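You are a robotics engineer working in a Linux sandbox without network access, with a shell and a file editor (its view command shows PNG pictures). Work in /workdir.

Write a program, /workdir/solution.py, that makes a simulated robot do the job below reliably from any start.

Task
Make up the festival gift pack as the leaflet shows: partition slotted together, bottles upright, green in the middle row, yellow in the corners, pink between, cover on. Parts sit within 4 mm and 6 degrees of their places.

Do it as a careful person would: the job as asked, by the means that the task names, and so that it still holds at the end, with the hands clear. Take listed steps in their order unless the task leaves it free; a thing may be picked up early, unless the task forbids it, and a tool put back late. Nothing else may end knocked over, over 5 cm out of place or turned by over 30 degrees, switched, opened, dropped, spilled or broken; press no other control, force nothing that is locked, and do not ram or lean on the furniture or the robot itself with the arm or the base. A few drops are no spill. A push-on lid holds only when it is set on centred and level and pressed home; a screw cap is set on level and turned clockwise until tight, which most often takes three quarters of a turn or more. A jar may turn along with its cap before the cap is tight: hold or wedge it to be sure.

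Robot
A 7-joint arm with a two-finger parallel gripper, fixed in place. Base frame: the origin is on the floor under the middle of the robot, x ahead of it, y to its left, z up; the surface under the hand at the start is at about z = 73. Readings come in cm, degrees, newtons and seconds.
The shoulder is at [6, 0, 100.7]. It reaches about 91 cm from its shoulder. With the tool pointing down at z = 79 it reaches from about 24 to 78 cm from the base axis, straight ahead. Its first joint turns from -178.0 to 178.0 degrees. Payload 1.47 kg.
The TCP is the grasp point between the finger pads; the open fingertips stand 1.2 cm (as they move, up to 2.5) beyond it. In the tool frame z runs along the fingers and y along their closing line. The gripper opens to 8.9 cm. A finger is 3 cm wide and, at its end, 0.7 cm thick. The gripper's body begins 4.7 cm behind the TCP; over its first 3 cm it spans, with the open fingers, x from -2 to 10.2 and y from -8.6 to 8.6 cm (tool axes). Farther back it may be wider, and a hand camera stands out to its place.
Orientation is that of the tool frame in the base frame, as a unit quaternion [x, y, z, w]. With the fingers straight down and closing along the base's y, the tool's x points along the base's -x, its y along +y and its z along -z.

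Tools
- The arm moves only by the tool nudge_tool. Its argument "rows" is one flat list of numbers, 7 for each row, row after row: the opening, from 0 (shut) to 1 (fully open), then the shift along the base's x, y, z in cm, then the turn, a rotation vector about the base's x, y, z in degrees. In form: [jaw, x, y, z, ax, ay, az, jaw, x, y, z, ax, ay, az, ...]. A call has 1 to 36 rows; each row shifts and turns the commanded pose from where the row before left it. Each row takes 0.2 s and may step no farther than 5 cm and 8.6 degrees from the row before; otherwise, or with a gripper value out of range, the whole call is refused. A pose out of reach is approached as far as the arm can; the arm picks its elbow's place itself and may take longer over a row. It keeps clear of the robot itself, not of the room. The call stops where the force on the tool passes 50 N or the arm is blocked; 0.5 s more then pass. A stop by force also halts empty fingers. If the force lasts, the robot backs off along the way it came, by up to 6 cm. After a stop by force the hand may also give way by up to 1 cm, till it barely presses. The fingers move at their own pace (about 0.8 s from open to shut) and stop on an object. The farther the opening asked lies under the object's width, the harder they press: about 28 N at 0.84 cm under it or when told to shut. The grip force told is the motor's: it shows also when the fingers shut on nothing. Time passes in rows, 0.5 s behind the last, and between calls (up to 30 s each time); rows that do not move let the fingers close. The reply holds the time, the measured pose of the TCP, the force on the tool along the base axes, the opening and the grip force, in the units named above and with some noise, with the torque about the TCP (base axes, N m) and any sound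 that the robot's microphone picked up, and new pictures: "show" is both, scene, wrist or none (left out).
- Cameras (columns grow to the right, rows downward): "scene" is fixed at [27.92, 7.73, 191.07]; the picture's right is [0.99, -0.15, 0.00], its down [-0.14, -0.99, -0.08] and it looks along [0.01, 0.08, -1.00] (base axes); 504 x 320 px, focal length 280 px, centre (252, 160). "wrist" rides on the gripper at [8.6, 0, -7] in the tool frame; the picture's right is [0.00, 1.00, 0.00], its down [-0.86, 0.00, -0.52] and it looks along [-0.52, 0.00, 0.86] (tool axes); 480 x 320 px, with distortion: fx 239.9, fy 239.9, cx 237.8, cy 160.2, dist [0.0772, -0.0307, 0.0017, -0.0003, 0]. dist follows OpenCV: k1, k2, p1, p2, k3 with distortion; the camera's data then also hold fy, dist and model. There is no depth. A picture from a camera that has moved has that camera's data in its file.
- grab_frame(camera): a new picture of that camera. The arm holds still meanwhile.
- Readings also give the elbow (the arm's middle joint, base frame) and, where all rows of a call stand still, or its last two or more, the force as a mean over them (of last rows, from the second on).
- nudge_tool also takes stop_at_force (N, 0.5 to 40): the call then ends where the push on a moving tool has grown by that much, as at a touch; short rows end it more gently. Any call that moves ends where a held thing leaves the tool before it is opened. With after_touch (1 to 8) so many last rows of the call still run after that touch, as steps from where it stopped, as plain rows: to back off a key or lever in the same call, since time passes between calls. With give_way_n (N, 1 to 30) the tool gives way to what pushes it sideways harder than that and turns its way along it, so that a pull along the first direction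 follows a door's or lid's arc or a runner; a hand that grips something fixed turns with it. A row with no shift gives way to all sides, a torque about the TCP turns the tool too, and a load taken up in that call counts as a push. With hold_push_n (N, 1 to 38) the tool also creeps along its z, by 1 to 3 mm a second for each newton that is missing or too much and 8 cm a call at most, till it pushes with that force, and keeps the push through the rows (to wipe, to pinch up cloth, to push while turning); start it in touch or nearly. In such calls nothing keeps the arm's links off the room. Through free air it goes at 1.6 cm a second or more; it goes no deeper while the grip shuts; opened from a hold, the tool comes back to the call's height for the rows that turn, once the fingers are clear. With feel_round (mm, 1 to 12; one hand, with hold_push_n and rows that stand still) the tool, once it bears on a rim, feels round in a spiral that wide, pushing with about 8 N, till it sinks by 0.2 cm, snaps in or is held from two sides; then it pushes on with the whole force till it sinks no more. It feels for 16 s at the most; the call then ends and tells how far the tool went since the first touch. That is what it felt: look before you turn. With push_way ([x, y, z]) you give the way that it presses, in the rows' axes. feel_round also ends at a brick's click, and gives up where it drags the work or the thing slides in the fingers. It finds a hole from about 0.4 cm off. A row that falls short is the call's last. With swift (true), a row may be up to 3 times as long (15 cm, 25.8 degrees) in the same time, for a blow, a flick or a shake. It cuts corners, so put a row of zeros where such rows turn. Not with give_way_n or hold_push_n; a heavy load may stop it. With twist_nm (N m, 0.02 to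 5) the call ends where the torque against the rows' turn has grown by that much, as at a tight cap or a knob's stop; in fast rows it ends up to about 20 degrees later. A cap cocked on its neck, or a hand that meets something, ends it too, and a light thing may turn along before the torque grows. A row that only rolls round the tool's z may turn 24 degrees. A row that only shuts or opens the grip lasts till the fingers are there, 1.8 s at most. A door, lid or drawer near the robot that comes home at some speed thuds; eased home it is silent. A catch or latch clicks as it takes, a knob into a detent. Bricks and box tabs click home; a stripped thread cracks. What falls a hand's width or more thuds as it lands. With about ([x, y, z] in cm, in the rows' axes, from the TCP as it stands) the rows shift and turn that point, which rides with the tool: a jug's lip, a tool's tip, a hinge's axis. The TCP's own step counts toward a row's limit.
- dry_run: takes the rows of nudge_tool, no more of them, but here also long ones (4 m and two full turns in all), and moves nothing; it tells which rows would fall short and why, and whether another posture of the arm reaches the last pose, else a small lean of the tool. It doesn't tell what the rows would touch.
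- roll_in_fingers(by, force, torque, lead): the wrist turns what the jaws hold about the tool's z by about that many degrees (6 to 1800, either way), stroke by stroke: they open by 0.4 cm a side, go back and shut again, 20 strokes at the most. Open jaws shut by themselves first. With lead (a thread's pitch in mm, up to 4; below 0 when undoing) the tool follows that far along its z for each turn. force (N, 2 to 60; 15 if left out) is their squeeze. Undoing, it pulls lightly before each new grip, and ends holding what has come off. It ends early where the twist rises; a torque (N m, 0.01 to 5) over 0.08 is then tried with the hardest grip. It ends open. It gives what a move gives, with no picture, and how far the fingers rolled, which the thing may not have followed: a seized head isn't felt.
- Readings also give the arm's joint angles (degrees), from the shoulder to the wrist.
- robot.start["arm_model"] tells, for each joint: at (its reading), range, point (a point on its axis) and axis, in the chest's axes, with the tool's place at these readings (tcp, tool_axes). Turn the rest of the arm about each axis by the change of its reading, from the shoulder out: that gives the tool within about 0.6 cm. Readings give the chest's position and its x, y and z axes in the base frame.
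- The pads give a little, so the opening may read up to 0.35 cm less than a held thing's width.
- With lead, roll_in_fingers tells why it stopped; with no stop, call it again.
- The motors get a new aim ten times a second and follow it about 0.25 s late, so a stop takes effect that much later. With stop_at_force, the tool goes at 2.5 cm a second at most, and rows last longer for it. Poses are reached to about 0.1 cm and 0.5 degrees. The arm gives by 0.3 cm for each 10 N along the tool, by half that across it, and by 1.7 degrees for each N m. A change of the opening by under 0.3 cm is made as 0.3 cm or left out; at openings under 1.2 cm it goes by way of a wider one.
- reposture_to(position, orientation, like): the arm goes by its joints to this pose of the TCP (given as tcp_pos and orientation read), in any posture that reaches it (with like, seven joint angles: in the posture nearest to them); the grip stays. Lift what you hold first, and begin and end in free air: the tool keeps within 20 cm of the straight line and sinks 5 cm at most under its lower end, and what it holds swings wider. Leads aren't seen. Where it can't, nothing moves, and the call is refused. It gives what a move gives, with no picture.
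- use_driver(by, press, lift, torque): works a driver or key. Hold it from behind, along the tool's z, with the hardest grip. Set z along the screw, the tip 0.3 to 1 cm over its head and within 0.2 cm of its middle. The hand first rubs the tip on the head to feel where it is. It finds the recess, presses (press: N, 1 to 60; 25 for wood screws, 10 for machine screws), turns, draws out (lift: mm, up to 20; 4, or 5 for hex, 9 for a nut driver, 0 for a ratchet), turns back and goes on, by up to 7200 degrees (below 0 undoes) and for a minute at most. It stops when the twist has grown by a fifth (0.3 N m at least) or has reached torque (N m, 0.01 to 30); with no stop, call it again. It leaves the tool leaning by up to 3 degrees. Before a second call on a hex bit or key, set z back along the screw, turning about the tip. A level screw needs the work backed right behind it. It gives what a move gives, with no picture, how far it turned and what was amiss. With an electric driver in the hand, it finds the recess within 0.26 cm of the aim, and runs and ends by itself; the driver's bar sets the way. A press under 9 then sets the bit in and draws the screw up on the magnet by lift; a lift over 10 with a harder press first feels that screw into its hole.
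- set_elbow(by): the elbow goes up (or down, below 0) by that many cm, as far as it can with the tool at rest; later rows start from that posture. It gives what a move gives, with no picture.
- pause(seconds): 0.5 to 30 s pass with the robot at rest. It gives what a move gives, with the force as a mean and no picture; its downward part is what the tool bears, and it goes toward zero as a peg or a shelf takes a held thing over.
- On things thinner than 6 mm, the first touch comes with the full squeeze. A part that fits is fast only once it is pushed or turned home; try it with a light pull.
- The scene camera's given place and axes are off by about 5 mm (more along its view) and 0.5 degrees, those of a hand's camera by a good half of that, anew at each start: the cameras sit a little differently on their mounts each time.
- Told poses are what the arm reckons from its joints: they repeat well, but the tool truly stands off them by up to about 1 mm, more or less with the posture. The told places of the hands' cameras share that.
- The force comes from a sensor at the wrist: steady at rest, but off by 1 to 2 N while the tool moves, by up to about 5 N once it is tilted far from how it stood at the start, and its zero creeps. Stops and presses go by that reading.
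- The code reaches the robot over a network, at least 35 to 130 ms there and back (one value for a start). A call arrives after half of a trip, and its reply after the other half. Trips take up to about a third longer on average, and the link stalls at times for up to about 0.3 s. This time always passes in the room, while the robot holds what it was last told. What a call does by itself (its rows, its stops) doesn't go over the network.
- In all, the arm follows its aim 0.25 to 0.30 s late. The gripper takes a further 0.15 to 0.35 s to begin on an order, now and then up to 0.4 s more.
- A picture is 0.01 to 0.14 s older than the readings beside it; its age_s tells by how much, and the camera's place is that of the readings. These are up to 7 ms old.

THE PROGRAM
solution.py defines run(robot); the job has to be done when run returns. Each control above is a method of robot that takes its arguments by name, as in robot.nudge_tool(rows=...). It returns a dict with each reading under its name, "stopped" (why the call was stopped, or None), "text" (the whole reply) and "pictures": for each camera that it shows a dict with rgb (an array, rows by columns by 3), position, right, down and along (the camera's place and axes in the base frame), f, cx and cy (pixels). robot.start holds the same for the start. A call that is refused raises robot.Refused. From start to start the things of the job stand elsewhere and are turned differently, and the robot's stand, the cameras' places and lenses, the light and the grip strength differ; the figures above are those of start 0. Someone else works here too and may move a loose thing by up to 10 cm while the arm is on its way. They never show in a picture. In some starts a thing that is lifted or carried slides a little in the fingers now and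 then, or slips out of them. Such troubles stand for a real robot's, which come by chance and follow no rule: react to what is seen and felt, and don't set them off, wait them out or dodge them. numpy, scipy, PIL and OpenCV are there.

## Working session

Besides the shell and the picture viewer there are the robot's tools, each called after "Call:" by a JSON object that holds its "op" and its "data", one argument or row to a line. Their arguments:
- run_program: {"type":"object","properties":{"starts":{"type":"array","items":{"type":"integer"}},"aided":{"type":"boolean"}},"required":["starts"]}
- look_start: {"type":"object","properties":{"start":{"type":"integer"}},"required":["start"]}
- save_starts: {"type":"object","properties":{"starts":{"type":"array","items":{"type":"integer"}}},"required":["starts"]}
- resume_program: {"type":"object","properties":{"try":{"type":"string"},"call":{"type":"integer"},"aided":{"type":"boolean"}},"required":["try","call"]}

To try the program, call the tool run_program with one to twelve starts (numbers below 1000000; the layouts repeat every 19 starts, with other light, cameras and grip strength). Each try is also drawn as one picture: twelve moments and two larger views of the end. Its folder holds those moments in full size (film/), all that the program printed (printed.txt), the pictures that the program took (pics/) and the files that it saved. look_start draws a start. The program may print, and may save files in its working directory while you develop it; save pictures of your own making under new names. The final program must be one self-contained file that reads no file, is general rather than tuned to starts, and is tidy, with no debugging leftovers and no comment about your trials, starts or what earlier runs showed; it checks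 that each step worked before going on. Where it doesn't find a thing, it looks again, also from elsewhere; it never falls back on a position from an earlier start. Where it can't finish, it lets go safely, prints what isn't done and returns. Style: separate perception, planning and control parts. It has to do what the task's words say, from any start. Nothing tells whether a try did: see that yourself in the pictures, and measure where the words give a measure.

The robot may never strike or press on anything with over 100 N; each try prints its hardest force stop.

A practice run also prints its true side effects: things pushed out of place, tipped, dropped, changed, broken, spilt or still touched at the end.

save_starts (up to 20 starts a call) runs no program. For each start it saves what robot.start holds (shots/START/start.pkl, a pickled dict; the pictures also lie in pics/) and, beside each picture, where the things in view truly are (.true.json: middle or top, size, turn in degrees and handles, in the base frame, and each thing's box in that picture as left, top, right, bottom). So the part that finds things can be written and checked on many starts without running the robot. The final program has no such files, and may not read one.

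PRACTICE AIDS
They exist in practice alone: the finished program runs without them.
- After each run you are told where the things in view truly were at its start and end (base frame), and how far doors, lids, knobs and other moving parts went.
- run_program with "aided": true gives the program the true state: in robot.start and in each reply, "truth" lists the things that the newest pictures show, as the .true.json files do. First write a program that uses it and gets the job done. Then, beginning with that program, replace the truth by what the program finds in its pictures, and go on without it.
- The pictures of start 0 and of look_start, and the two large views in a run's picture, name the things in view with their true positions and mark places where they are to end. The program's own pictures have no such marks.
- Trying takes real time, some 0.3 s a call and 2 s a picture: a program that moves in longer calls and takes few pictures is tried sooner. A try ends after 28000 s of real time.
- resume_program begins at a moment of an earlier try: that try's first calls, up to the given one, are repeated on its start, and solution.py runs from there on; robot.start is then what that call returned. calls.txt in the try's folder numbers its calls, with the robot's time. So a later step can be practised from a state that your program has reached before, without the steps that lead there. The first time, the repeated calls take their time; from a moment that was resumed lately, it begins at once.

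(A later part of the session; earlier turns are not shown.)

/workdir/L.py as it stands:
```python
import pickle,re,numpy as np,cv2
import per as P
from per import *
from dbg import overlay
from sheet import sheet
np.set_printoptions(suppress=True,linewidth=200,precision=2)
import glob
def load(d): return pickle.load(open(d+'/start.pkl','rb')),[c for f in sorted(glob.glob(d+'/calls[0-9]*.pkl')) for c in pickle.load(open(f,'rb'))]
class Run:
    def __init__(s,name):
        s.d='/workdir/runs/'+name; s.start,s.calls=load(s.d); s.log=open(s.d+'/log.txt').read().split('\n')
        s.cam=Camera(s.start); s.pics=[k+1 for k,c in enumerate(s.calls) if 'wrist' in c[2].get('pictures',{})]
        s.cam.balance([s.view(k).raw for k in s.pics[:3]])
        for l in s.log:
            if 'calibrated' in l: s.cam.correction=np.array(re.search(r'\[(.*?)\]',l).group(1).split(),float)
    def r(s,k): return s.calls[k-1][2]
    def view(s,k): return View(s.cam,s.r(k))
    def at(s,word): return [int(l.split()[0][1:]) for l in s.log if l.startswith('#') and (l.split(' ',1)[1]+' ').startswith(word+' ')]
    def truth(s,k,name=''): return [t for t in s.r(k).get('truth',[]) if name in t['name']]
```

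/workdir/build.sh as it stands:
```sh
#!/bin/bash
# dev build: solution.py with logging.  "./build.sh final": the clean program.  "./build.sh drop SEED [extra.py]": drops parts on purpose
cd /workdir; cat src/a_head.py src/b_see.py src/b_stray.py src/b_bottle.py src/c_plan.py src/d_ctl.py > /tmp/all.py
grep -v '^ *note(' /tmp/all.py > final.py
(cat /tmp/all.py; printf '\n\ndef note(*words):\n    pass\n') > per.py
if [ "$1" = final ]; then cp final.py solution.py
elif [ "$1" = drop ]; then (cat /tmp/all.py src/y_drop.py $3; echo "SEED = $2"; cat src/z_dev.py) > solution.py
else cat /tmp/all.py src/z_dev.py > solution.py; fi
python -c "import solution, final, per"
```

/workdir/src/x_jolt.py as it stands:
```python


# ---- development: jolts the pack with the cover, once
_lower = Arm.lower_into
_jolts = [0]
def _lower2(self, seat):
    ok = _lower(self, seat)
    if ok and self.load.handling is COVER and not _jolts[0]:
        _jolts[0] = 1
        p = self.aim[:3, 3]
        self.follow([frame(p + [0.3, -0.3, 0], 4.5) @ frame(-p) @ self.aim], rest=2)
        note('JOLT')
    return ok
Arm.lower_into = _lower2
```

Call:
{"op": "resume_program", "data": {
  "try": "066_start130",
  "call": 336,
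  "aided": true
}}

```text
start 130: the program ran to its end; ended at 808 s after 8 calls; force stops 0; side effects: none; picture: runs/076_start130/film.png
truly, at the start (base frame, cm): gift pack base middle [41.6, 45.8, 76.0], turned -127.0 degrees; gift pack cover middle [25.9, 74.5, 79.5], turned -48.0 degrees; long partition strip middle [16.1, 65.8, 76.8], turned -48.0 degrees; long partition strip middle [17.8, 67.3, 76.8], turned -48.0 degrees; short partition strip middle [10.9, 61.2, 76.8], turned -48.0 degrees; short partition strip middle [12.7, 62.7, 76.8], turned -48.0 degrees; short partition strip middle [14.4, 64.2, 76.8], turned -48.0 degrees; mango sherbet bottle middle [53.6, 21.4, 80.0], turned 58.0 degrees; rose sherbet bottle middle [57.6, 13.1, 80.0], turned -70.0 degrees; rose sherbet bottle middle [64.3, 18.5, 80.0], turned 31.0 degrees; mango sherbet bottle middle [60.1, 25.3, 80.0], turned 40.0 degrees; khus sherbet bottle middle [49.5, 28.2, 80.0], turned 4.0 degrees; khus sherbet bottle middle [55.9, 32.2, 80.0], turned 49.0 degrees; khus sherbet bottle middle [62.4, 36.1, 80.0], turned 31.0 degrees; khus sherbet bottle middle [68.9, 40.1, 80.0], turned 13.0 degrees; mango sherbet bottle middle [66.6, 29.3, 80.0], turned 22.0 degrees
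truly, at the end (base frame, cm): gift pack base middle [41.6, 45.8, 76.0], turned -127.0 degrees; gift pack cover middle [22.7, 78.1, 79.5], turned -48.0 degrees; long partition strip middle [39.6, 47.5, 76.8], turned -127.0 degrees; long partition strip middle [43.8, 44.3, 76.8], turned -127.0 degrees; short partition strip middle [25.2, 48.8, 73.1], turned -127.0 degrees; short partition strip middle [41.7, 45.9, 76.8], turned 142.0 degrees; short partition strip middle [44.9, 50.2, 76.8], turned 142.0 degrees; mango sherbet bottle middle [53.6, 21.4, 80.0], turned 58.0 degrees; rose sherbet bottle middle [57.6, 13.1, 80.0], turned -70.0 degrees; rose sherbet bottle middle [64.3, 18.5, 80.0], turned 31.0 degrees; mango sherbet bottle middle [60.1, 25.3, 80.0], turned 40.0 degrees; khus sherbet bottle middle [49.5, 28.2, 80.0], turned 4.0 degrees; khus sherbet bottle middle [55.9, 32.2, 80.0], turned 49.0 degrees; khus sherbet bottle middle [62.4, 36.1, 80.0], turned 31.0 degrees; khus sherbet bottle middle [68.9, 40.1, 80.0], turned 13.0 degrees; mango sherbet bottle middle [66.6, 29.3, 80.0], turned 22.0 degrees
True [[ 0.7   0.3   3.5 ]
 [-0.01 -0.03  0.  ]]
['#0 SLIDE [-8.78 -6.62  0.  ] Grip(turn=270, lean=0, depth=0.15, opening=0.0, along=np.float64(-10.625184089179754), aside=np.float64(2.8470094961277272), askew=0.0, lead_in=[Grip(turn=270, lean=0, depth=0.15, opening=0.0, along=np.float64(0.0), aside=np.float64(0.0), askew=0.0, lead_in=()), Grip(turn=270, lean=0, depth=0.15, opening=0.0, along=np.float64(-1.3281480111474693), aside=np.float64(0.3558761870159659), askew=0.0, lead_in=()), Grip(turn=270, lean=0, depth=0.15, opening=0.0, along=np.float64(-2.6562960222949386), aside=np.float64(0.7117523740319318), askew=0.0, lead_in=()), Grip(turn=270, lean=0, depth=0.15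, opening=0.0, along=np.float64(-3.984444033442408), aside=np.float64(1.0676285610478977), askew=0.0, lead_in=()), Grip(turn=270, lean=0, depth=0.15, opening=0.0, along=np.float64(-5.312592044589877), aside=np.float64(1.4235047480638636), askew=0.0, lead_in=()), Grip(turn=270, lean=0, depth=0.15, opening=0.0, along=np.float64(-6.640740055737346), aside=np.float64(1.7793809350798295), askew=0.0, lead_in=()), Grip(turn=270, lean=0, depth=0.15, opening=0.0, along=np.float64(-7.968888066884816), aside=np.float64(2.1352571220957954), askew=0.0, lead_in=()), Grip(turn=270, lean=0, depth=0.15, opening=0.0, along=np.float64(-9.297036078032285), aside=np.float64(2.4911333091117616), askew=0.0, lead_in=())])', '#5 SLIDE touch [-0.03  0.06  0.15]']
The gift pack is made up.
```

```bash
cd /workdir; ./build.sh && (cat /tmp/all.py src/x_jolt.py src/z_dev.py) > solution.py && python -c "import solution" && tail -5 src/x_jolt.py && rm -rf src_v7a && cp -r src src_v7a; cat endcheck.py | head -40
```

```text
        p = self.aim[:3, 3]
        self.follow([frame(p + [0.3, -0.3, 0], 4.5) @ frame(-p) @ self.aim], rest=2)
        note('JOLT')
    return ok
Arm.lower_into = _lower2
"""dev: end errors from the truth in an aided run's last pictures"""
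import sys,glob,os
from L import *
def check(name):
    R=Run(name); tr=R.r(len(R.calls)).get('truth',[])
    for k in R.pics[-2:]:
        for t in R.r(k).get('truth',[]):
            if not any(t['name']==u['name'] and np.linalg.norm(np.subtract(t['centre'],u['centre']))<.5 for u in tr): tr=tr+[t]
    b=[t for t in tr if 'base' in t['name']]
    if not b: return print(name,'no base')
    B=frame(b[0]['centre'],b[0]['yaw']); worst={}
    for t in tr:
        if t is b[0]: continue
        p=transform(inverse(B),t['centre']); key={'khus':'green','rose':'pink','mang':'yellow','long':'long','shor':'short','gift':'cover'}.get(t['name'][:4])
        if not key: continue
        d=min(np.linalg.norm(p[:2]-pl.pose[:2,3]) for pl in leaflet() if pl.kind==key)
        w=worst.setdefault(key,[0,0,0]); w[0]+=1; w[1]=max(w[1],d); w[2]=max(w[2],t['tilt'])
    print(name,' '.join(f"{k}:{v[0]}/{v[1]:.2f}/{v[2]}" for k,v in worst.items()))
for d in sorted(glob.glob(f'/workdir/runs/{sys.argv[1]}_*')): check(os.path.basename(d))
```

Call:
{"op": "run_program", "data": {
  "starts": [126,1,4,9,15],
  "aided": true
}}

```text
start 126: the program ran to its end; ended at 1043 s after 451 calls; force stops 0; side effects: none; picture: runs/077_start126/film.png
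truly, at the start (base frame, cm): gift pack base middle [35.6, 47.2, 76.0], turned -163.0 degrees; gift pack cover middle [21.2, 74.5, 79.5], turned -50.0 degrees; long partition strip middle [11.2, 66.1, 76.8], turned -50.0 degrees; long partition strip middle [13.0, 67.5, 76.8], turned -50.0 degrees; short partition strip middle [5.9, 61.6, 76.8], turned -50.0 degrees; short partition strip middle [7.7, 63.1, 76.8], turned -50.0 degrees; short partition strip middle [9.4, 64.6, 76.8], turned -50.0 degrees; mango sherbet bottle middle [45.9, 17.7, 80.0], turned 81.0 degrees; rose sherbet bottle middle [52.4, 10.6, 80.0], turned -129.0 degrees; rose sherbet bottle middle [58.4, 17.2, 80.0], turned 38.0 degrees; mango sherbet bottle middle [53.5, 23.5, 80.0], turned 47.0 degrees; khus sherbet bottle middle [42.6, 25.1, 80.0], turned 11.0 degrees; khus sherbet bottle middle [48.6, 29.8, 80.0], turned 56.0 degrees; khus sherbet bottle middle [54.6, 34.5, 80.0], turned 38.0 degrees; khus sherbet bottle middle [60.6, 39.1, 80.0], turned 20.0 degrees; mango sherbet bottle middle [59.5, 28.2, 80.0], turned 29.0 degrees
truly, at the end (base frame, cm): gift pack base middle [35.7, 47.2, 76.0], turned -163.0 degrees; gift pack cover middle [35.7, 47.2, 83.7], turned 17.0 degrees; long partition strip middle [34.9, 49.7, 76.8], turned -164.0 degrees; long partition strip middle [36.4, 44.7, 76.8], turned -164.0 degrees; short partition strip middle [35.6, 47.2, 76.8], turned -73.0 degrees; short partition strip middle [40.8, 48.7, 76.8], turned -74.0 degrees; short partition strip middle [30.5, 45.7, 76.8], turned -73.0 degrees; mango sherbet bottle middle [29.6, 39.7, 80.0], turned 119.0 degrees; rose sherbet bottle middle [34.6, 41.2, 80.0], turned -87.0 degrees; rose sherbet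 bottle middle [31.6, 51.5, 80.0], turned 83.0 degrees; mango sherbet bottle middle [26.4, 49.9, 80.0], turned 88.0 degrees; khus sherbet bottle middle [28.0, 44.8, 80.0], turned 38.0 degrees; khus sherbet bottle middle [33.2, 46.4, 80.0], turned 81.0 degrees; khus sherbet bottle middle [38.1, 47.9, 80.0], turned 59.0 degrees; khus sherbet bottle middle [43.3, 49.4, 80.0], turned 38.0 degrees; mango sherbet bottle middle [41.8, 54.5, 80.0], turned 60.0 degrees
green bottle: the part slipped out of the fingers
yellow bottle: the part slipped out of the fingers
The gift pack is made up.

start 1: the program ran to its end; ended at 968 s after 414 calls; force stops 0; side effects: none; picture: runs/077_start1/film.png
truly, at the start (base frame, cm): gift pack base middle [30.6, 48.5, 76.0], turned -130.0 degrees; gift pack cover middle [13.9, 79.0, 79.5], turned -44.0 degrees; long partition strip middle [4.9, 69.5, 76.8], turned -44.0 degrees; long partition strip middle [6.5, 71.2, 76.8], turned -44.0 degrees; short partition strip middle [0.1, 64.5, 76.8], turned -44.0 degrees; short partition strip middle [1.7, 66.2, 76.8], turned -44.0 degrees; short partition strip middle [3.3, 67.9, 76.8], turned -44.0 degrees; mango sherbet bottle middle [45.9, 14.9, 80.0], turned 66.0 degrees; rose sherbet bottle middle [52.5, 8.5, 80.0], turned -124.0 degrees; rose sherbet bottle middle [56.8, 13.4, 80.0], turned 39.0 degrees; mango sherbet bottle middle [51.8, 19.7, 80.0], turned 48.0 degrees; khus sherbet bottle middle [40.9, 21.2, 80.0], turned 12.0 degrees; khus sherbet bottle middle [46.8, 25.9, 80.0], turned 57.0 degrees; khus sherbet bottle middle [52.8, 30.6, 80.0], turned 39.0 degrees; khus sherbet bottle middle [58.7, 35.4, 80.0], turned 21.0 degrees; mango sherbet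 bottle middle [57.8, 24.4, 80.0], turned 30.0 degrees
truly, at the end (base frame, cm): gift pack base middle [30.6, 48.5, 76.0], turned -130.0 degrees; gift pack cover middle [30.6, 48.4, 83.7], turned -130.0 degrees; long partition strip middle [28.5, 50.2, 76.8], turned -130.0 degrees; long partition strip middle [32.6, 46.8, 76.8], turned -130.0 degrees; short partition strip middle [30.6, 48.5, 76.8], turned -40.0 degrees; short partition strip middle [34.0, 52.5, 76.8], turned -40.0 degrees; short partition strip middle [27.2, 44.3, 76.8], turned -40.0 degrees; mango sherbet bottle middle [29.4, 38.9, 80.0], turned 104.0 degrees; rose sherbet bottle middle [32.9, 42.9, 80.0], turned -77.0 degrees; rose sherbet bottle middle [24.8, 49.8, 80.0], turned 93.0 degrees; mango sherbet bottle middle [21.5, 45.7, 80.0], turned 97.0 degrees; khus sherbet bottle middle [25.5, 42.3, 80.0], turned 47.0 degrees; khus sherbet bottle middle [28.8, 46.4, 80.0], turned 90.0 degrees; khus sherbet bottle middle [32.3, 50.4, 80.0], turned 69.0 degrees; khus sherbet bottle middle [35.7, 54.4, 80.0], turned 48.0 degrees; mango sherbet bottle middle [31.7, 57.9, 80.0], turned 71.0 degrees
The gift pack is made up.

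start 4: the program ran to its end; ended at 938 s after 413 calls; force stops 0; side effects: none; picture: runs/077_start4/film.png
truly, at the start (base frame, cm): gift pack base middle [30.3, 38.8, 76.0], turned -145.0 degrees; gift pack cover middle [18.5, 64.2, 79.5], turned -47.0 degrees; long partition strip middle [8.8, 55.4, 76.8], turned -47.0 degrees; long partition strip middle [10.5, 56.9, 76.8], turned -47.0 degrees; short partition strip middle [3.8, 50.7, 76.8], turned -47.0 degrees; short partition strip middle [5.4, 52.2, 76.8], turned -47.0 degrees; short partition strip middle [7.1, 53.8, 76.8], turned -47.0 degrees; mango sherbet bottle middle [53.8, -0.3, 80.0], turned 82.0 degrees; rose sherbet bottle middle [60.3, -4.9, 80.0], turned 73.0 degrees; rose sherbet bottle middle [64.7, 1.4, 80.0], turned 55.0 degrees; mango sherbet bottle middle [58.1, 5.9, 80.0], turned 64.0 degrees; khus sherbet bottle middle [47.2, 4.2, 80.0], turned 28.0 degrees; khus sherbet bottle middle [51.5, 10.5, 80.0], turned 73.0 degrees; khus sherbet bottle middle [55.8, 16.7, 80.0], turned 55.0 degrees; khus sherbet bottle middle [60.2, 23.0, 80.0], turned 37.0 degrees; mango sherbet bottle middle [62.4, 12.2, 80.0], turned 46.0 degrees
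truly, at the end (base frame, cm): gift pack base middle [30.2, 38.8, 76.0], turned -145.0 degrees; gift pack cover middle [30.3, 38.8, 83.7], turned -144.0 degrees; long partition strip middle [28.7, 40.9, 76.8], turned -145.0 degrees; long partition strip middle [31.7, 36.6, 76.8], turned -145.0 degrees; short partition strip middle [30.2, 38.8, 76.8], turned -55.0 degrees; short partition strip middle [34.6, 41.9, 76.8], turned -55.0 degrees; short partition strip middle [25.8, 35.7, 76.8], turned -55.0 degrees; mango sherbet bottle middle [39.7, 39.0, 80.0], turned 132.0 degrees; rose sherbet bottle middle [35.5, 36.0, 80.0], turned 129.0 degrees; rose sherbet bottle middle [31.1, 32.9, 80.0], turned 101.0 degrees; mango sherbet bottle middle [26.7, 29.9, 80.0], turned 113.0 degrees; khus sherbet bottle middle [36.7, 43.3, 80.0], turned 78.0 degrees; khus sherbet bottle middle [23.8, 34.2, 80.0], turned 124.0 degrees; khus sherbet bottle middle [28.0, 37.2, 80.0], turned 96.0 degrees; khus sherbet bottle middle [32.5, 40.4, 80.0], turned 71.0 degrees; mango sherbet bottle middle [20.7, 38.5, 80.0], turned 101.0 degrees
The gift pack is made up.

start 9: the program ran to its end; ended at 1032 s after 466 calls; force stops 0; side effects: none; picture: runs/077_start9/film.png
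truly, at the start (base frame, cm): gift pack base middle [28.6, 41.9, 76.0], turned -51.0 degrees; gift pack cover middle [16.9, 72.5, 79.5], turned -42.0 degrees; long partition strip middle [8.1, 62.8, 76.8], turned -42.0 degrees; long partition strip middle [9.7, 64.5, 76.8], turned -42.0 degrees; short partition strip middle [3.5, 57.7, 76.8], turned -42.0 degrees; short partition strip middle [5.0, 59.4, 76.8], turned -42.0 degrees; short partition strip middle [6.6, 61.1, 76.8], turned -42.0 degrees; mango sherbet bottle middle [44.5, 17.3, 80.0], turned 74.0 degrees; rose sherbet bottle middle [49.9, 9.5, 80.0], turned 9.0 degrees; rose sherbet bottle middle [55.5, 17.3, 80.0], turned 47.0 degrees; mango sherbet bottle middle [49.7, 22.8, 80.0], turned 56.0 degrees; khus sherbet bottle middle [38.7, 22.8, 80.0], turned 20.0 degrees; khus sherbet bottle middle [43.9, 28.3, 80.0], turned 65.0 degrees; khus sherbet bottle middle [49.1, 33.8, 80.0], turned 47.0 degrees; khus sherbet bottle middle [54.3, 39.4, 80.0], turned 29.0 degrees; mango sherbet bottle middle [54.9, 28.3, 80.0], turned 38.0 degrees
truly, at the end (base frame, cm): gift pack base middle [28.6, 42.0, 76.0], turned -51.0 degrees; gift pack cover middle [28.6, 41.9, 83.7], turned -51.0 degrees; long partition strip middle [26.5, 40.3, 76.8], turned -51.0 degrees; short partition strip middle [31.9, 37.8, 76.8], turned -141.0 degrees; short partition strip middle [25.2, 46.1, 76.8], turned -141.0 degrees; mango sherbet bottle middle [37.6, 39.0, 80.0], turned 100.0 degrees; rose sherbet bottle middle [22.7, 40.7, 80.0], turned 63.0 degrees; rose sherbet bottle middle [31.0, 47.3, 80.0], turned 89.0 degrees; mango sherbet bottle middle [27.7, 51.4, 80.0], turned 95.0 degrees; khus sherbet bottle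 middle [30.2, 39.9, 80.0], turned 47.0 degrees; khus sherbet bottle middle [26.9, 44.0, 80.0], turned 92.0 degrees; khus sherbet bottle middle [23.6, 48.0, 80.0], turned 78.0 degrees; khus sherbet bottle middle [33.6, 35.6, 80.0], turned 42.0 degrees; mango sherbet bottle middle [19.5, 44.7, 80.0], turned 83.0 degrees; rose sherbet bottle middle [34.4, 43.2, 80.0], turned 63.0 degrees; rose sherbet bottle middle [26.2, 36.5, 80.0], turned 110.0 degrees
short strip: the part slipped out of the fingers
yellow bottle: the part slipped out of the fingers
The gift pack is made up.

start 15: the program ran to its end; ended at 984 s after 430 calls; force stops 0; side effects: none; picture: runs/077_start15/film.png
truly, at the start (base frame, cm): gift pack base middle [52.4, 14.2, 76.0], turned -25.0 degrees; gift pack cover middle [58.7, 45.8, 79.5], turned -93.0 degrees; long partition strip middle [45.7, 46.5, 76.8], turned -93.0 degrees; long partition strip middle [48.0, 46.4, 76.8], turned -93.0 degrees; short partition strip middle [38.8, 46.8, 76.8], turned -93.0 degrees; short partition strip middle [41.1, 46.7, 76.8], turned -93.0 degrees; short partition strip middle [43.4, 46.6, 76.8], turned -93.0 degrees; mango sherbet bottle middle [36.1, -20.7, 80.0], turned 24.0 degrees; rose sherbet bottle middle [35.7, -28.7, 80.0], turned 15.0 degrees; rose sherbet bottle middle [43.3, -29.0, 80.0], turned -3.0 degrees; mango sherbet bottle middle [43.7, -21.0, 80.0], turned 6.0 degrees; khus sherbet bottle middle [36.4, -12.7, 80.0], turned -30.0 degrees; khus sherbet bottle middle [44.0, -13.0, 80.0], turned 15.0 degrees; khus sherbet bottle middle [51.6, -13.4, 80.0], turned -3.0 degrees; khus sherbet bottle middle [59.2, -13.7, 80.0], turned -21.0 degrees; mango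 sherbet bottle middle [51.2, -21.3, 80.0], turned -12.0 degrees
truly, at the end (base frame, cm): gift pack base middle [52.4, 14.2, 76.0], turned -25.0 degrees; gift pack cover middle [52.4, 14.2, 83.7], turned 156.0 degrees; long partition strip middle [53.5, 16.6, 76.8], turned 155.0 degrees; long partition strip middle [51.3, 11.8, 76.8], turned 155.0 degrees; short partition strip middle [52.4, 14.2, 76.8], turned -115.0 degrees; short partition strip middle [57.2, 11.9, 76.8], turned -115.0 degrees; short partition strip middle [47.6, 16.4, 76.8], turned -115.0 degrees; mango sherbet bottle middle [57.3, 6.2, 80.0], turned 65.0 degrees; rose sherbet bottle middle [52.6, 8.3, 80.0], turned 70.0 degrees; rose sherbet bottle middle [56.8, 17.9, 80.0], turned 55.0 degrees; mango sherbet bottle middle [61.8, 15.7, 80.0], turned 51.0 degrees; khus sherbet bottle middle [59.5, 10.9, 80.0], turned 4.0 degrees; khus sherbet bottle middle [54.8, 13.0, 80.0], turned 50.0 degrees; khus sherbet bottle middle [49.8, 15.3, 80.0], turned 33.0 degrees; khus sherbet bottle middle [45.1, 17.5, 80.0], turned 18.0 degrees; mango sherbet bottle middle [47.2, 22.3, 80.0], turned 42.0 degrees
The gift pack is made up.
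```

```bash
cd /workdir; python endcheck.py 077; for s in 126 1 4 9 15; do echo == $s; grep -A12 JOLT runs/077_start$s/log.txt | cut -c1-150; done
```

```text
077_start1 cover:1/0.10/0 long:2/0.07/0 short:3/0.14/1 yellow:3/0.18/0 pink:2/0.17/0 green:4/0.19/0
077_start126 cover:1/0.00/0 long:2/0.08/0 short:3/0.14/1 yellow:3/0.15/0 pink:2/0.19/0 green:4/0.15/0
077_start15 cover:1/0.00/0 long:2/0.02/0 short:3/0.06/1 yellow:3/0.24/0 pink:2/0.24/0 green:4/0.20/0
077_start4 cover:1/0.10/0 long:2/0.07/0 short:3/0.08/0 yellow:3/0.10/0 pink:2/0.09/0 green:4/0.15/0
077_start9 cover:1/0.10/0 long:2/0.09/0 short:3/0.10/0 yellow:3/0.20/0 pink:2/0.12/0 green:4/0.22/0
== 126
#446 JOLT
#446 home True [ 0.22 -0.15  0.21]
#447 resync 0.25
#451 inspect cover 1.00 [ 0.11  0.01 -0.09] 0.17
== 1
#409 JOLT
#409 home True [ 0.08 -0.07 -0.02]
#414 inspect cover 0.99 [ 0.02 -0.02 -0.08] 0.41
== 4
#408 JOLT
#408 home True [0.15 0.01 0.12]
#413 inspect cover 1.00 [-0.06 -0.03  0.01] 0.18
== 9
#461 JOLT
#461 home True [0.07 0.02 0.04]
#466 inspect cover 1.00 [0.02 0.01 0.01] 0.12
== 15
#424 JOLT
#424 home True [ 0.14 -0.23 -0.01]
#425 resync 0.22
#429 inspect cover 0.99 [ 0.1   0.08 -0.02] 0.56
```

```bash
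cd /workdir; sed -i 's/self.follow(\[frame(p + \[0.3, -0.3, 0\], 4.5) @ frame(-p) @ self.aim\], rest=2)/self.follow([frame(p + [1.3, -1.3, 0], 8) @ frame(-p) @ self.aim], rest=2)/' src/x_jolt.py; grep follow src/x_jolt.py; (cat /tmp/all.py src/x_jolt.py src/z_dev.py) > solution.py && python -c "import solution"
```

```text
        self.follow([frame(p + [1.3, -1.3, 0], 8) @ frame(-p) @ self.aim], rest=2)
```

Call:
{"op": "run_program", "data": {
  "starts": [126,1,15],
  "aided": true
}}

```text
start 126: the program ran to its end; ended at 974 s after 426 calls; force stops 0; side effects: none; picture: runs/078_start126/film.png
truly, at the start (base frame, cm): gift pack base middle [35.6, 47.2, 76.0], turned -163.0 degrees; gift pack cover middle [21.2, 74.5, 79.5], turned -50.0 degrees; long partition strip middle [11.2, 66.1, 76.8], turned -50.0 degrees; long partition strip middle [13.0, 67.5, 76.8], turned -50.0 degrees; short partition strip middle [5.9, 61.6, 76.8], turned -50.0 degrees; short partition strip middle [7.7, 63.1, 76.8], turned -50.0 degrees; short partition strip middle [9.4, 64.6, 76.8], turned -50.0 degrees; mango sherbet bottle middle [45.9, 17.7, 80.0], turned 81.0 degrees; rose sherbet bottle middle [52.4, 10.6, 80.0], turned -129.0 degrees; rose sherbet bottle middle [58.4, 17.2, 80.0], turned 38.0 degrees; mango sherbet bottle middle [53.5, 23.5, 80.0], turned 47.0 degrees; khus sherbet bottle middle [42.6, 25.1, 80.0], turned 11.0 degrees; khus sherbet bottle middle [48.6, 29.8, 80.0], turned 56.0 degrees; khus sherbet bottle middle [54.6, 34.5, 80.0], turned 38.0 degrees; khus sherbet bottle middle [60.6, 39.1, 80.0], turned 20.0 degrees; mango sherbet bottle middle [59.5, 28.2, 80.0], turned 29.0 degrees
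truly, at the end (base frame, cm): gift pack base middle [35.7, 47.2, 76.0], turned -163.0 degrees; gift pack cover middle [35.8, 47.2, 83.7], turned 17.0 degrees; long partition strip middle [35.0, 49.8, 76.8], turned -164.0 degrees; long partition strip middle [36.5, 44.7, 76.8], turned -164.0 degrees; short partition strip middle [35.7, 47.2, 76.8], turned -73.0 degrees; short partition strip middle [40.9, 48.7, 76.8], turned -73.0 degrees; short partition strip middle [30.6, 45.8, 76.8], turned -73.0 degrees; mango sherbet bottle middle [29.5, 39.8, 80.0], turned 121.0 degrees; rose sherbet bottle middle [34.6, 41.3, 80.0], turned -87.0 degrees; rose sherbet bottle middle [31.8, 51.4, 80.0], turned 84.0 degrees; mango sherbet bottle middle [26.5, 49.9, 80.0], turned 89.0 degrees; khus sherbet bottle middle [28.0, 44.9, 80.0], turned 40.0 degrees; khus sherbet bottle middle [33.2, 46.4, 80.0], turned 81.0 degrees; khus sherbet bottle middle [38.2, 47.9, 80.0], turned 59.0 degrees; khus sherbet bottle middle [43.3, 49.4, 80.0], turned 41.0 degrees; mango sherbet bottle middle [41.8, 54.5, 80.0], turned 61.0 degrees
yellow bottle: the part slipped out of the fingers
The gift pack is made up.

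start 1: the program ran to its end; ended at 1045 s after 444 calls; force stops 0; side effects: none; picture: runs/078_start1/film.png
truly, at the start (base frame, cm): gift pack base middle [30.6, 48.5, 76.0], turned -130.0 degrees; gift pack cover middle [13.9, 79.0, 79.5], turned -44.0 degrees; long partition strip middle [4.9, 69.5, 76.8], turned -44.0 degrees; long partition strip middle [6.5, 71.2, 76.8], turned -44.0 degrees; short partition strip middle [0.1, 64.5, 76.8], turned -44.0 degrees; short partition strip middle [1.7, 66.2, 76.8], turned -44.0 degrees; short partition strip middle [3.3, 67.9, 76.8], turned -44.0 degrees; mango sherbet bottle middle [45.9, 14.9, 80.0], turned 66.0 degrees; rose sherbet bottle middle [52.5, 8.5, 80.0], turned -124.0 degrees; rose sherbet bottle middle [56.8, 13.4, 80.0], turned 39.0 degrees; mango sherbet bottle middle [51.8, 19.7, 80.0], turned 48.0 degrees; khus sherbet bottle middle [40.9, 21.2, 80.0], turned 12.0 degrees; khus sherbet bottle middle [46.8, 25.9, 80.0], turned 57.0 degrees; khus sherbet bottle middle [52.8, 30.6, 80.0], turned 39.0 degrees; khus sherbet bottle middle [58.7, 35.4, 80.0], turned 21.0 degrees; mango sherbet bottle middle [57.8, 24.4, 80.0], turned 30.0 degrees
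truly, at the end (base frame, cm): gift pack base middle [30.5, 48.5, 76.0], turned -130.0 degrees; gift pack cover middle [30.5, 48.4, 83.7], turned -130.0 degrees; long partition strip middle [28.6, 50.2, 76.8], turned -130.0 degrees; long partition strip middle [32.6, 46.8, 76.8], turned -130.0 degrees; short partition strip middle [30.6, 48.5, 76.8], turned -40.0 degrees; short partition strip middle [34.0, 52.5, 76.8], turned -40.0 degrees; short partition strip middle [27.2, 44.4, 76.8], turned -40.0 degrees; mango sherbet bottle middle [29.4, 38.9, 80.0], turned 104.0 degrees; rose sherbet bottle middle [32.8, 42.9, 80.0], turned -77.0 degrees; rose sherbet bottle middle [24.8, 49.8, 80.0], turned 94.0 degrees; mango sherbet bottle middle [21.4, 45.7, 80.0], turned 97.0 degrees; khus sherbet bottle middle [25.4, 42.4, 80.0], turned 46.0 degrees; khus sherbet bottle middle [28.7, 46.5, 80.0], turned 88.0 degrees; khus sherbet bottle middle [32.2, 50.5, 80.0], turned 69.0 degrees; khus sherbet bottle middle [35.6, 54.4, 80.0], turned 49.0 degrees; mango sherbet bottle middle [31.6, 57.9, 80.0], turned 71.0 degrees
The gift pack is made up.

start 15: the program ran to its end; ended at 952 s after 407 calls; force stops 0; side effects: none; picture: runs/078_start15/film.png
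truly, at the start (base frame, cm): gift pack base middle [52.4, 14.2, 76.0], turned -25.0 degrees; gift pack cover middle [58.7, 45.8, 79.5], turned -93.0 degrees; long partition strip middle [45.7, 46.5, 76.8], turned -93.0 degrees; long partition strip middle [48.0, 46.4, 76.8], turned -93.0 degrees; short partition strip middle [38.8, 46.8, 76.8], turned -93.0 degrees; short partition strip middle [41.1, 46.7, 76.8], turned -93.0 degrees; short partition strip middle [43.4, 46.6, 76.8], turned -93.0 degrees; mango sherbet bottle middle [36.1, -20.7, 80.0], turned 24.0 degrees; rose sherbet bottle middle [35.7, -28.7, 80.0], turned 15.0 degrees; rose sherbet bottle middle [43.3, -29.0, 80.0], turned -3.0 degrees; mango sherbet bottle middle [43.7, -21.0, 80.0], turned 6.0 degrees; khus sherbet bottle middle [36.4, -12.7, 80.0], turned -30.0 degrees; khus sherbet bottle middle [44.0, -13.0, 80.0], turned 15.0 degrees; khus sherbet bottle middle [51.6, -13.4, 80.0], turned -3.0 degrees; khus sherbet bottle middle [59.2, -13.7, 80.0], turned -21.0 degrees; mango sherbet bottle middle [51.2, -21.3, 80.0], turned -12.0 degrees
truly, at the end (base frame, cm): gift pack base middle [52.4, 14.2, 76.0], turned -25.0 degrees; gift pack cover middle [52.5, 14.1, 83.7], turned 155.0 degrees; long partition strip middle [53.5, 16.6, 76.8], turned 155.0 degrees; long partition strip middle [51.3, 11.8, 76.8], turned 155.0 degrees; short partition strip middle [52.5, 14.2, 76.8], turned -115.0 degrees; short partition strip middle [57.3, 12.0, 76.8], turned -115.0 degrees; short partition strip middle [47.6, 16.4, 76.8], turned -115.0 degrees; mango sherbet bottle middle [57.4, 6.2, 80.0], turned 66.0 degrees; rose sherbet bottle middle [52.7, 8.2, 80.0], turned 70.0 degrees;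 rose sherbet bottle middle [57.0, 17.8, 80.0], turned 55.0 degrees; mango sherbet bottle middle [61.9, 15.7, 80.0], turned 52.0 degrees; khus sherbet bottle middle [59.6, 10.9, 80.0], turned 4.0 degrees; khus sherbet bottle middle [54.9, 13.1, 80.0], turned 50.0 degrees; khus sherbet bottle middle [50.0, 15.3, 80.0], turned 33.0 degrees; khus sherbet bottle middle [45.2, 17.5, 80.0], turned 19.0 degrees; mango sherbet bottle middle [47.2, 22.3, 80.0], turned 42.0 degrees
The gift pack is made up.
```

```bash
cd /workdir; python endcheck.py 078; for s in 126 1 15; do echo == $s; grep -B2 -A25 JOLT runs/078_start$s/log.txt | cut -c1-170; done
```

```text
078_start1 cover:1/0.10/0 long:2/0.13/0 short:3/0.11/0 yellow:3/0.14/0 pink:2/0.17/0 green:4/0.19/0
078_start126 cover:1/0.10/0 long:2/0.10/0 short:3/0.15/0 yellow:3/0.15/0 pink:2/0.21/0 green:4/0.12/0
078_start15 cover:1/0.14/0 long:2/0.02/0 short:3/0.10/0 yellow:3/0.24/0 pink:2/0.16/0 green:4/0.10/0
== 126
#417 base [[35.54 47.16 79.08] yaw 16.8 tilt 0.0 sup 0.85 n 291 sd [0.01 0.01 0.   0.   0.   0.04]]
#420 down [-0.05 -0.02 -0.  ]
#421 JOLT
#421 home True [ 0.59 -0.86  0.43]
#423 resync 0.89
#426 inspect cover 1.00 [ 0.13 -0.04 -0.03] 0.27
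== 1
#400 base [[30.49 48.49 79.11] yaw 50.0 tilt 0.0 sup 0.82 n 305 sd [0.01 0.01 0.   0.   0.   0.04]]
#403 down [-0.01  0.06 -0.05]
#404 JOLT
#404 home True [ 1.27 -1.01  0.47]
#409 inspect cover 0.02 [-0.   -0.05  0.52] 3.50
#412 inspect cover 0.04 [-0.02 -0.4   0.38] 3.40
#415 cover [[31.47 47.68 87.59] yaw 50.4 tilt 0.0 sup 0.92 n 149 sd [0.01 0.01 0.05 0.   0.   0.04]]
#415 UNCOVER
#416 cover hover 30 [[31.5  47.68 87.47] yaw 50.4 tilt 0.0 sup 0.80 n 103 sd [0.01 0.01 0.04 0.   0.   0.05]]
#418 gripped 3.47 [-0.61  0.02  3.56]
#426 cover [[13.75 79.11 82.87] yaw -43.7 tilt 0.0 sup 1.00 n 156 sd [0.01 0.01 0.04 0.   0.   0.05]]
#429 base [[30.46 48.51 79.11] yaw 50.1 tilt 0.0 sup 0.75 n 166 sd [0.01 0.01 0.   0.   0.   0.1 ]]
#429 cells 12 12 ((3 [-0.1  -0.03 -0.1 ]) (0 [0.03 0.11 0.09]) (2 [ 0.07  0.05 -0.06]) (1 [-0.04  0.07  0.  ]) (10 [-0.09  0.03  0.04]) (11 [ 0.06 -0.    0.01]) (8 [-0.02
#431 cover [[13.75 79.13 82.85] yaw -43.7 tilt 0.0 sup 1.00 n 156 sd [0.01 0.01 0.04 0.   0.   0.04]]
#432 cover hover 30 [[13.71 79.14 82.8 ] yaw 136.2 tilt 0.0 sup 1.00 n 114 sd [0.01 0.01 0.03 0.   0.   0.04]]
#434 gripped 3.47 [-0.6  -0.03  3.47]
#436 in hand 1.00 [0.03 0.01 0.  ] 0.32
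#436 base [[30.51 48.47 79.11] yaw 50.3 tilt 0.0 sup 0.85 n 309 sd [0.01 0.01 0.   0.   0.   0.04]]
#439 down [ 0.06  0.06 -0.08]
#439 home True [ 0.06  0.06 -0.08]
#444 inspect cover 0.98 [ 0.02  0.05 -0.03] 0.43
== 15
#398 base [[52.4  14.2  79.14] yaw -24.8 tilt 0.0 sup 0.85 n 273 sd [0.01 0.01 0.   0.   0.   0.06]]
#401 down [ 0.02 -0.03 -0.02]
#402 JOLT
#402 home True [ 0.42 -0.51  0.08]
#404 resync 1.17
#407 inspect cover 0.99 [ 0.19  0.   -0.  ] 0.34
```

```bash
cd /workdir; ./build.sh final; cmp final.py solution.py && cp final.py final_v7a.py; python unused.py; awk 'length>120' final.py; grep -n "note(\|truth\|open(\|pickle" solution.py; wc -l solution.py; diff final_v6b.py solution.py | head -220; cat ends.py
```

```text
unused arg edges eye
unused arg edges eye
2602 solution.py
1456,1461c1456,1463
<         """Ways to set the shut fingertips on a lying strip so as to shift it, best first."""
<         options = []
<         for turn, lean, along in itertools.product(range(0, 360, 90), LEANS, holds_along(kind)):
<             grip = Grip(turn, lean, -0.8, 0.0, along)
<             strain = self.strain([grip.pose(face), grip.pose(shifted(face, shift))])
<             options.append((0.3 * abs(lean) + abs(along) + strain, grip))
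---
>         """Ways to set the shut fingertips on a lying strip and draw it along by a shift, best first."""
>         options, (x, y, _) = [], face[:3, :3].T @ shift
>         for turn, lean, along, aside in itertools.product(range(0, 360, 90), LEANS, holds_along(kind), (0, 1, -1)):
>             depth = STRIP_THICKNESS / 2 - FINGER_HALF_WIDTH * abs(math.sin(math.radians(lean)))
>             *way, end = (Grip(turn, lean, depth, 0.0, along + share * x, aside + share * y)
>                          for share in np.linspace(0, 1, 9))
>             strain = self.strain([way[0].pose(face), end.pose(face)])
>             options.append((0.3 * abs(lean) + abs(along) + 2 * abs(aside) + strain, replace(end, lead_in=way)))
1702c1704,1707
<             if self.pose[2, 3] - seat[2, 3] < self.load.handling.slide:
---
>             short = self.pose[2, 3] - seat[2, 3]
>             if self.load.handling is COVER and short < 0.12:    # under more push its knob could twist in the fingers
>                 return True
>             if short < self.load.handling.slide:
1764c1769,1770
<         self.base = self.rack = self.cover = None
---
>         self.base = self.rack = None
>         self.cover = None       # the pose in which it waits
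1903,1905c1909,1914
<     def obstacles(self, part, floor=BOARD + COMB, sunk=0.0):
<         """What stands round a part, with a floor at a height over the table and the cover sunk by some way."""
<         board = self.board()
---
>     def obstacles(self, part, floor=BOARD + COMB, sunk=0.0, sweep=False):
>         """What stands round a part, with a floor at a height over the table and the cover sunk by some way.
> 
>         A hand that sweeps along could catch between the partition's ends, so to it the base's walls are as high.
>         """
>         board, rim = self.board(), raised(self.base, sweep * (STRIP_HEIGHT - BASE_DEPTH))
1909c1918
<         walls = [(self.base @ frame(unit(90 * side) * (LIP_HALF[side % 2] + 0.5), 90 * side),
---
>         walls = [(rim @ frame(unit(90 * side) * (LIP_HALF[side % 2] + 0.5), 90 * side),
1918c1927
<     def obstacles_over_bed(self, strip):
---
>     def obstacles_over_bed(self, strip, sweep=False):
1920c1929
<         return self.obstacles(strip, floor=-1.0, sunk=0.8 * self.bears(strip))
---
>         return self.obstacles(strip, floor=-1.0, sunk=0.8 * self.bears(strip), sweep=sweep)
2025c2034
<         """Measures the cover, whether it still waits or lies on the pack. Tells whether it could."""
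---
>         """The cover's pose, whether it still waits or lies on the pack; None if it isn't found."""
2032,2034c2041,2045
<                     self.cover = nearest_way_round(found.pose, self.planner.bearing(found.pose[:3, 3]) + 90)
<                     return True
<         return False
---
>                     pose = nearest_way_round(found.pose, self.planner.bearing(found.pose[:3, 3]) + 90)
>                     if not self.in_base(pose):
>                         self.cover = pose
>                     return pose
>         return None
2307c2318
<         along = unit(yaw_along(top))
---
>         along, obstacles = unit(yaw_along(top)), self.lookout.obstacles(part, sweep=not self.lookout.in_base(part))
2309c2320
<             push = self.lookout.obstacles(part).choose(self.planner.pushing_grips(top, kind, length), top)
---
>             push = obstacles.choose(self.planner.pushing_grips(top, kind, length), top)
2336c2347
<         face, obstacles = levelled(face_of(part)), lookout.obstacles_over_bed(part)
---
>         face, obstacles = levelled(face_of(part)), lookout.obstacles_over_bed(part, sweep=True)
2345,2346c2356,2357
<         lookout.go_to(grip.hover(face, 5), grip.opening)
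<         if arm.touches(grip.hover(face, -1.5), 3.0, 0.25):
---
>         lookout.go_to(grip.hover(face, 6), grip.opening)
>         if not arm.touches(grip.hover(face, 1.2), 3.0) and arm.touches(grip.hover(face, -0.6), 3.0, 0.25):
2419c2430
<         self.fill(COVER_PLACE, self.pick_cover)
---
>         self.close_pack()
2445c2456
<                         self.fill(cell, self.pick_bottle)
---
>                         self.fill(cell)
2453c2464
<     def fill(self, place, pick):
---
>     def fill(self, cell):
2455,2458c2466,2469
<             with self.attempt(place):
<                 pick(place)
<                 self.handler.put(place)
<             if self.lookout.inspect(place):
---
>             with self.attempt(cell):
>                 self.pick_bottle(cell)
>                 self.handler.put(cell)
>             if self.lookout.inspect(cell):
2460c2471
<         raise GiveUp(f'the {place.name} could not be put in its place')
---
>         raise GiveUp(f'the {cell.name} could not be put in its place')
2469a2481,2509
>     def close_pack(self):
>         """Puts the cover on. A failure may have jolted the bottles, so they are gone over before the next attempt."""
>         for failures in range(ATTEMPTS):
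>             if failures:
>                 self.uncover()
>                 self.pack_bottles()
>             part = self.locate_cover()
>             with self.attempt(COVER_PLACE):
>                 self.pick_cover(part, self.planner.cover_grip(part, COVER_PLACE, self.lookout.base))
>                 self.handler.put(COVER_PLACE)
>             if self.lookout.inspect(COVER_PLACE):
>                 return
>         raise GiveUp('the cover could not be put in its place')
> 
>     def uncover(self):
>         """Takes the cover back to where it waited, if it lies on the pack."""
>         base, home = self.lookout.base, self.lookout.cover
>         grip = self.planner.cover_grip(home, COVER_PLACE, base)
>         turn, _ = self.planner.way_round(COVER_PLACE, base, grip.held(home, grip.pose(home)))
>         for _ in range(ATTEMPTS):
>             part = self.locate_cover()
>             if not self.lookout.in_base(part):
>                 return
>             with self.attempt(COVER_PLACE):
>                 self.pick_cover(nearest_way_round(part, yaw_of(base) + turn), grip)
>                 self.arm.load.way = self.planner.way_out(grip, home, COVER_PLACE, base)
>                 self.handler.withdraw()
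>         raise GiveUp('the cover could not be taken off again')
> 
2538,2539c2578,2580
<     def pick_cover(self, place):
<         if not self.lookout.seek_cover():
---
>     def locate_cover(self):
>         part = self.lookout.seek_cover()
>         if part is None:
2541,2542c2582,2584
<         part = self.lookout.cover
<         grip = self.planner.cover_grip(part, place, self.lookout.base)
---
>         return part
> 
>     def pick_cover(self, part, grip):
2547c2589
<         self.handler.take(found.pose, grip, place)
---
>         self.handler.take(found.pose, grip, COVER_PLACE)
"""dev: ends.py FILE - errors from the end truths that run_program told (B base, C cover, L, S strips, Y, P, G bottles)"""
import sys,numpy as np
from per import frame,transform,inverse,leaflet,wrap
K=dict(C='cover',L='long',S='short',Y='yellow',P='pink',G='green'); Z=dict(C=83.7,L=76.8,S=76.8,Y=80,P=80,G=80)
for line in open(sys.argv[1]):
    name,rest=line.split(':'); items=[i.split() for i in rest.split(';')]
    b=[float(v) for v in items[0][1:]]; B=frame((b[0],b[1],0),b[2]); w={}
    for it in items[1:]:
        v=[float(x) for x in it[1:]]; p=transform(inverse(B),(v[0],v[1],0))
        d=min(np.linalg.norm(p[:2]-pl.pose[:2,3]) for pl in leaflet() if pl.kind==K[it[0]])
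        a=abs(wrap(v[2]-b[2]-(90 if it[0]=='S' else 0),180)) if len(v)>2 else 0
        e=w.setdefault(it[0],[0,0,0]); e[0]+=1; e[1]=max(e[1],d); e[2]=max(e[2],a)
    print(name,' '.join(f'{k}:{v[0]}/{v[1]:.2f}'+(f'/{v[2]:.0f}' if k in 'CLS' else '') for k,v in w.items()))
```

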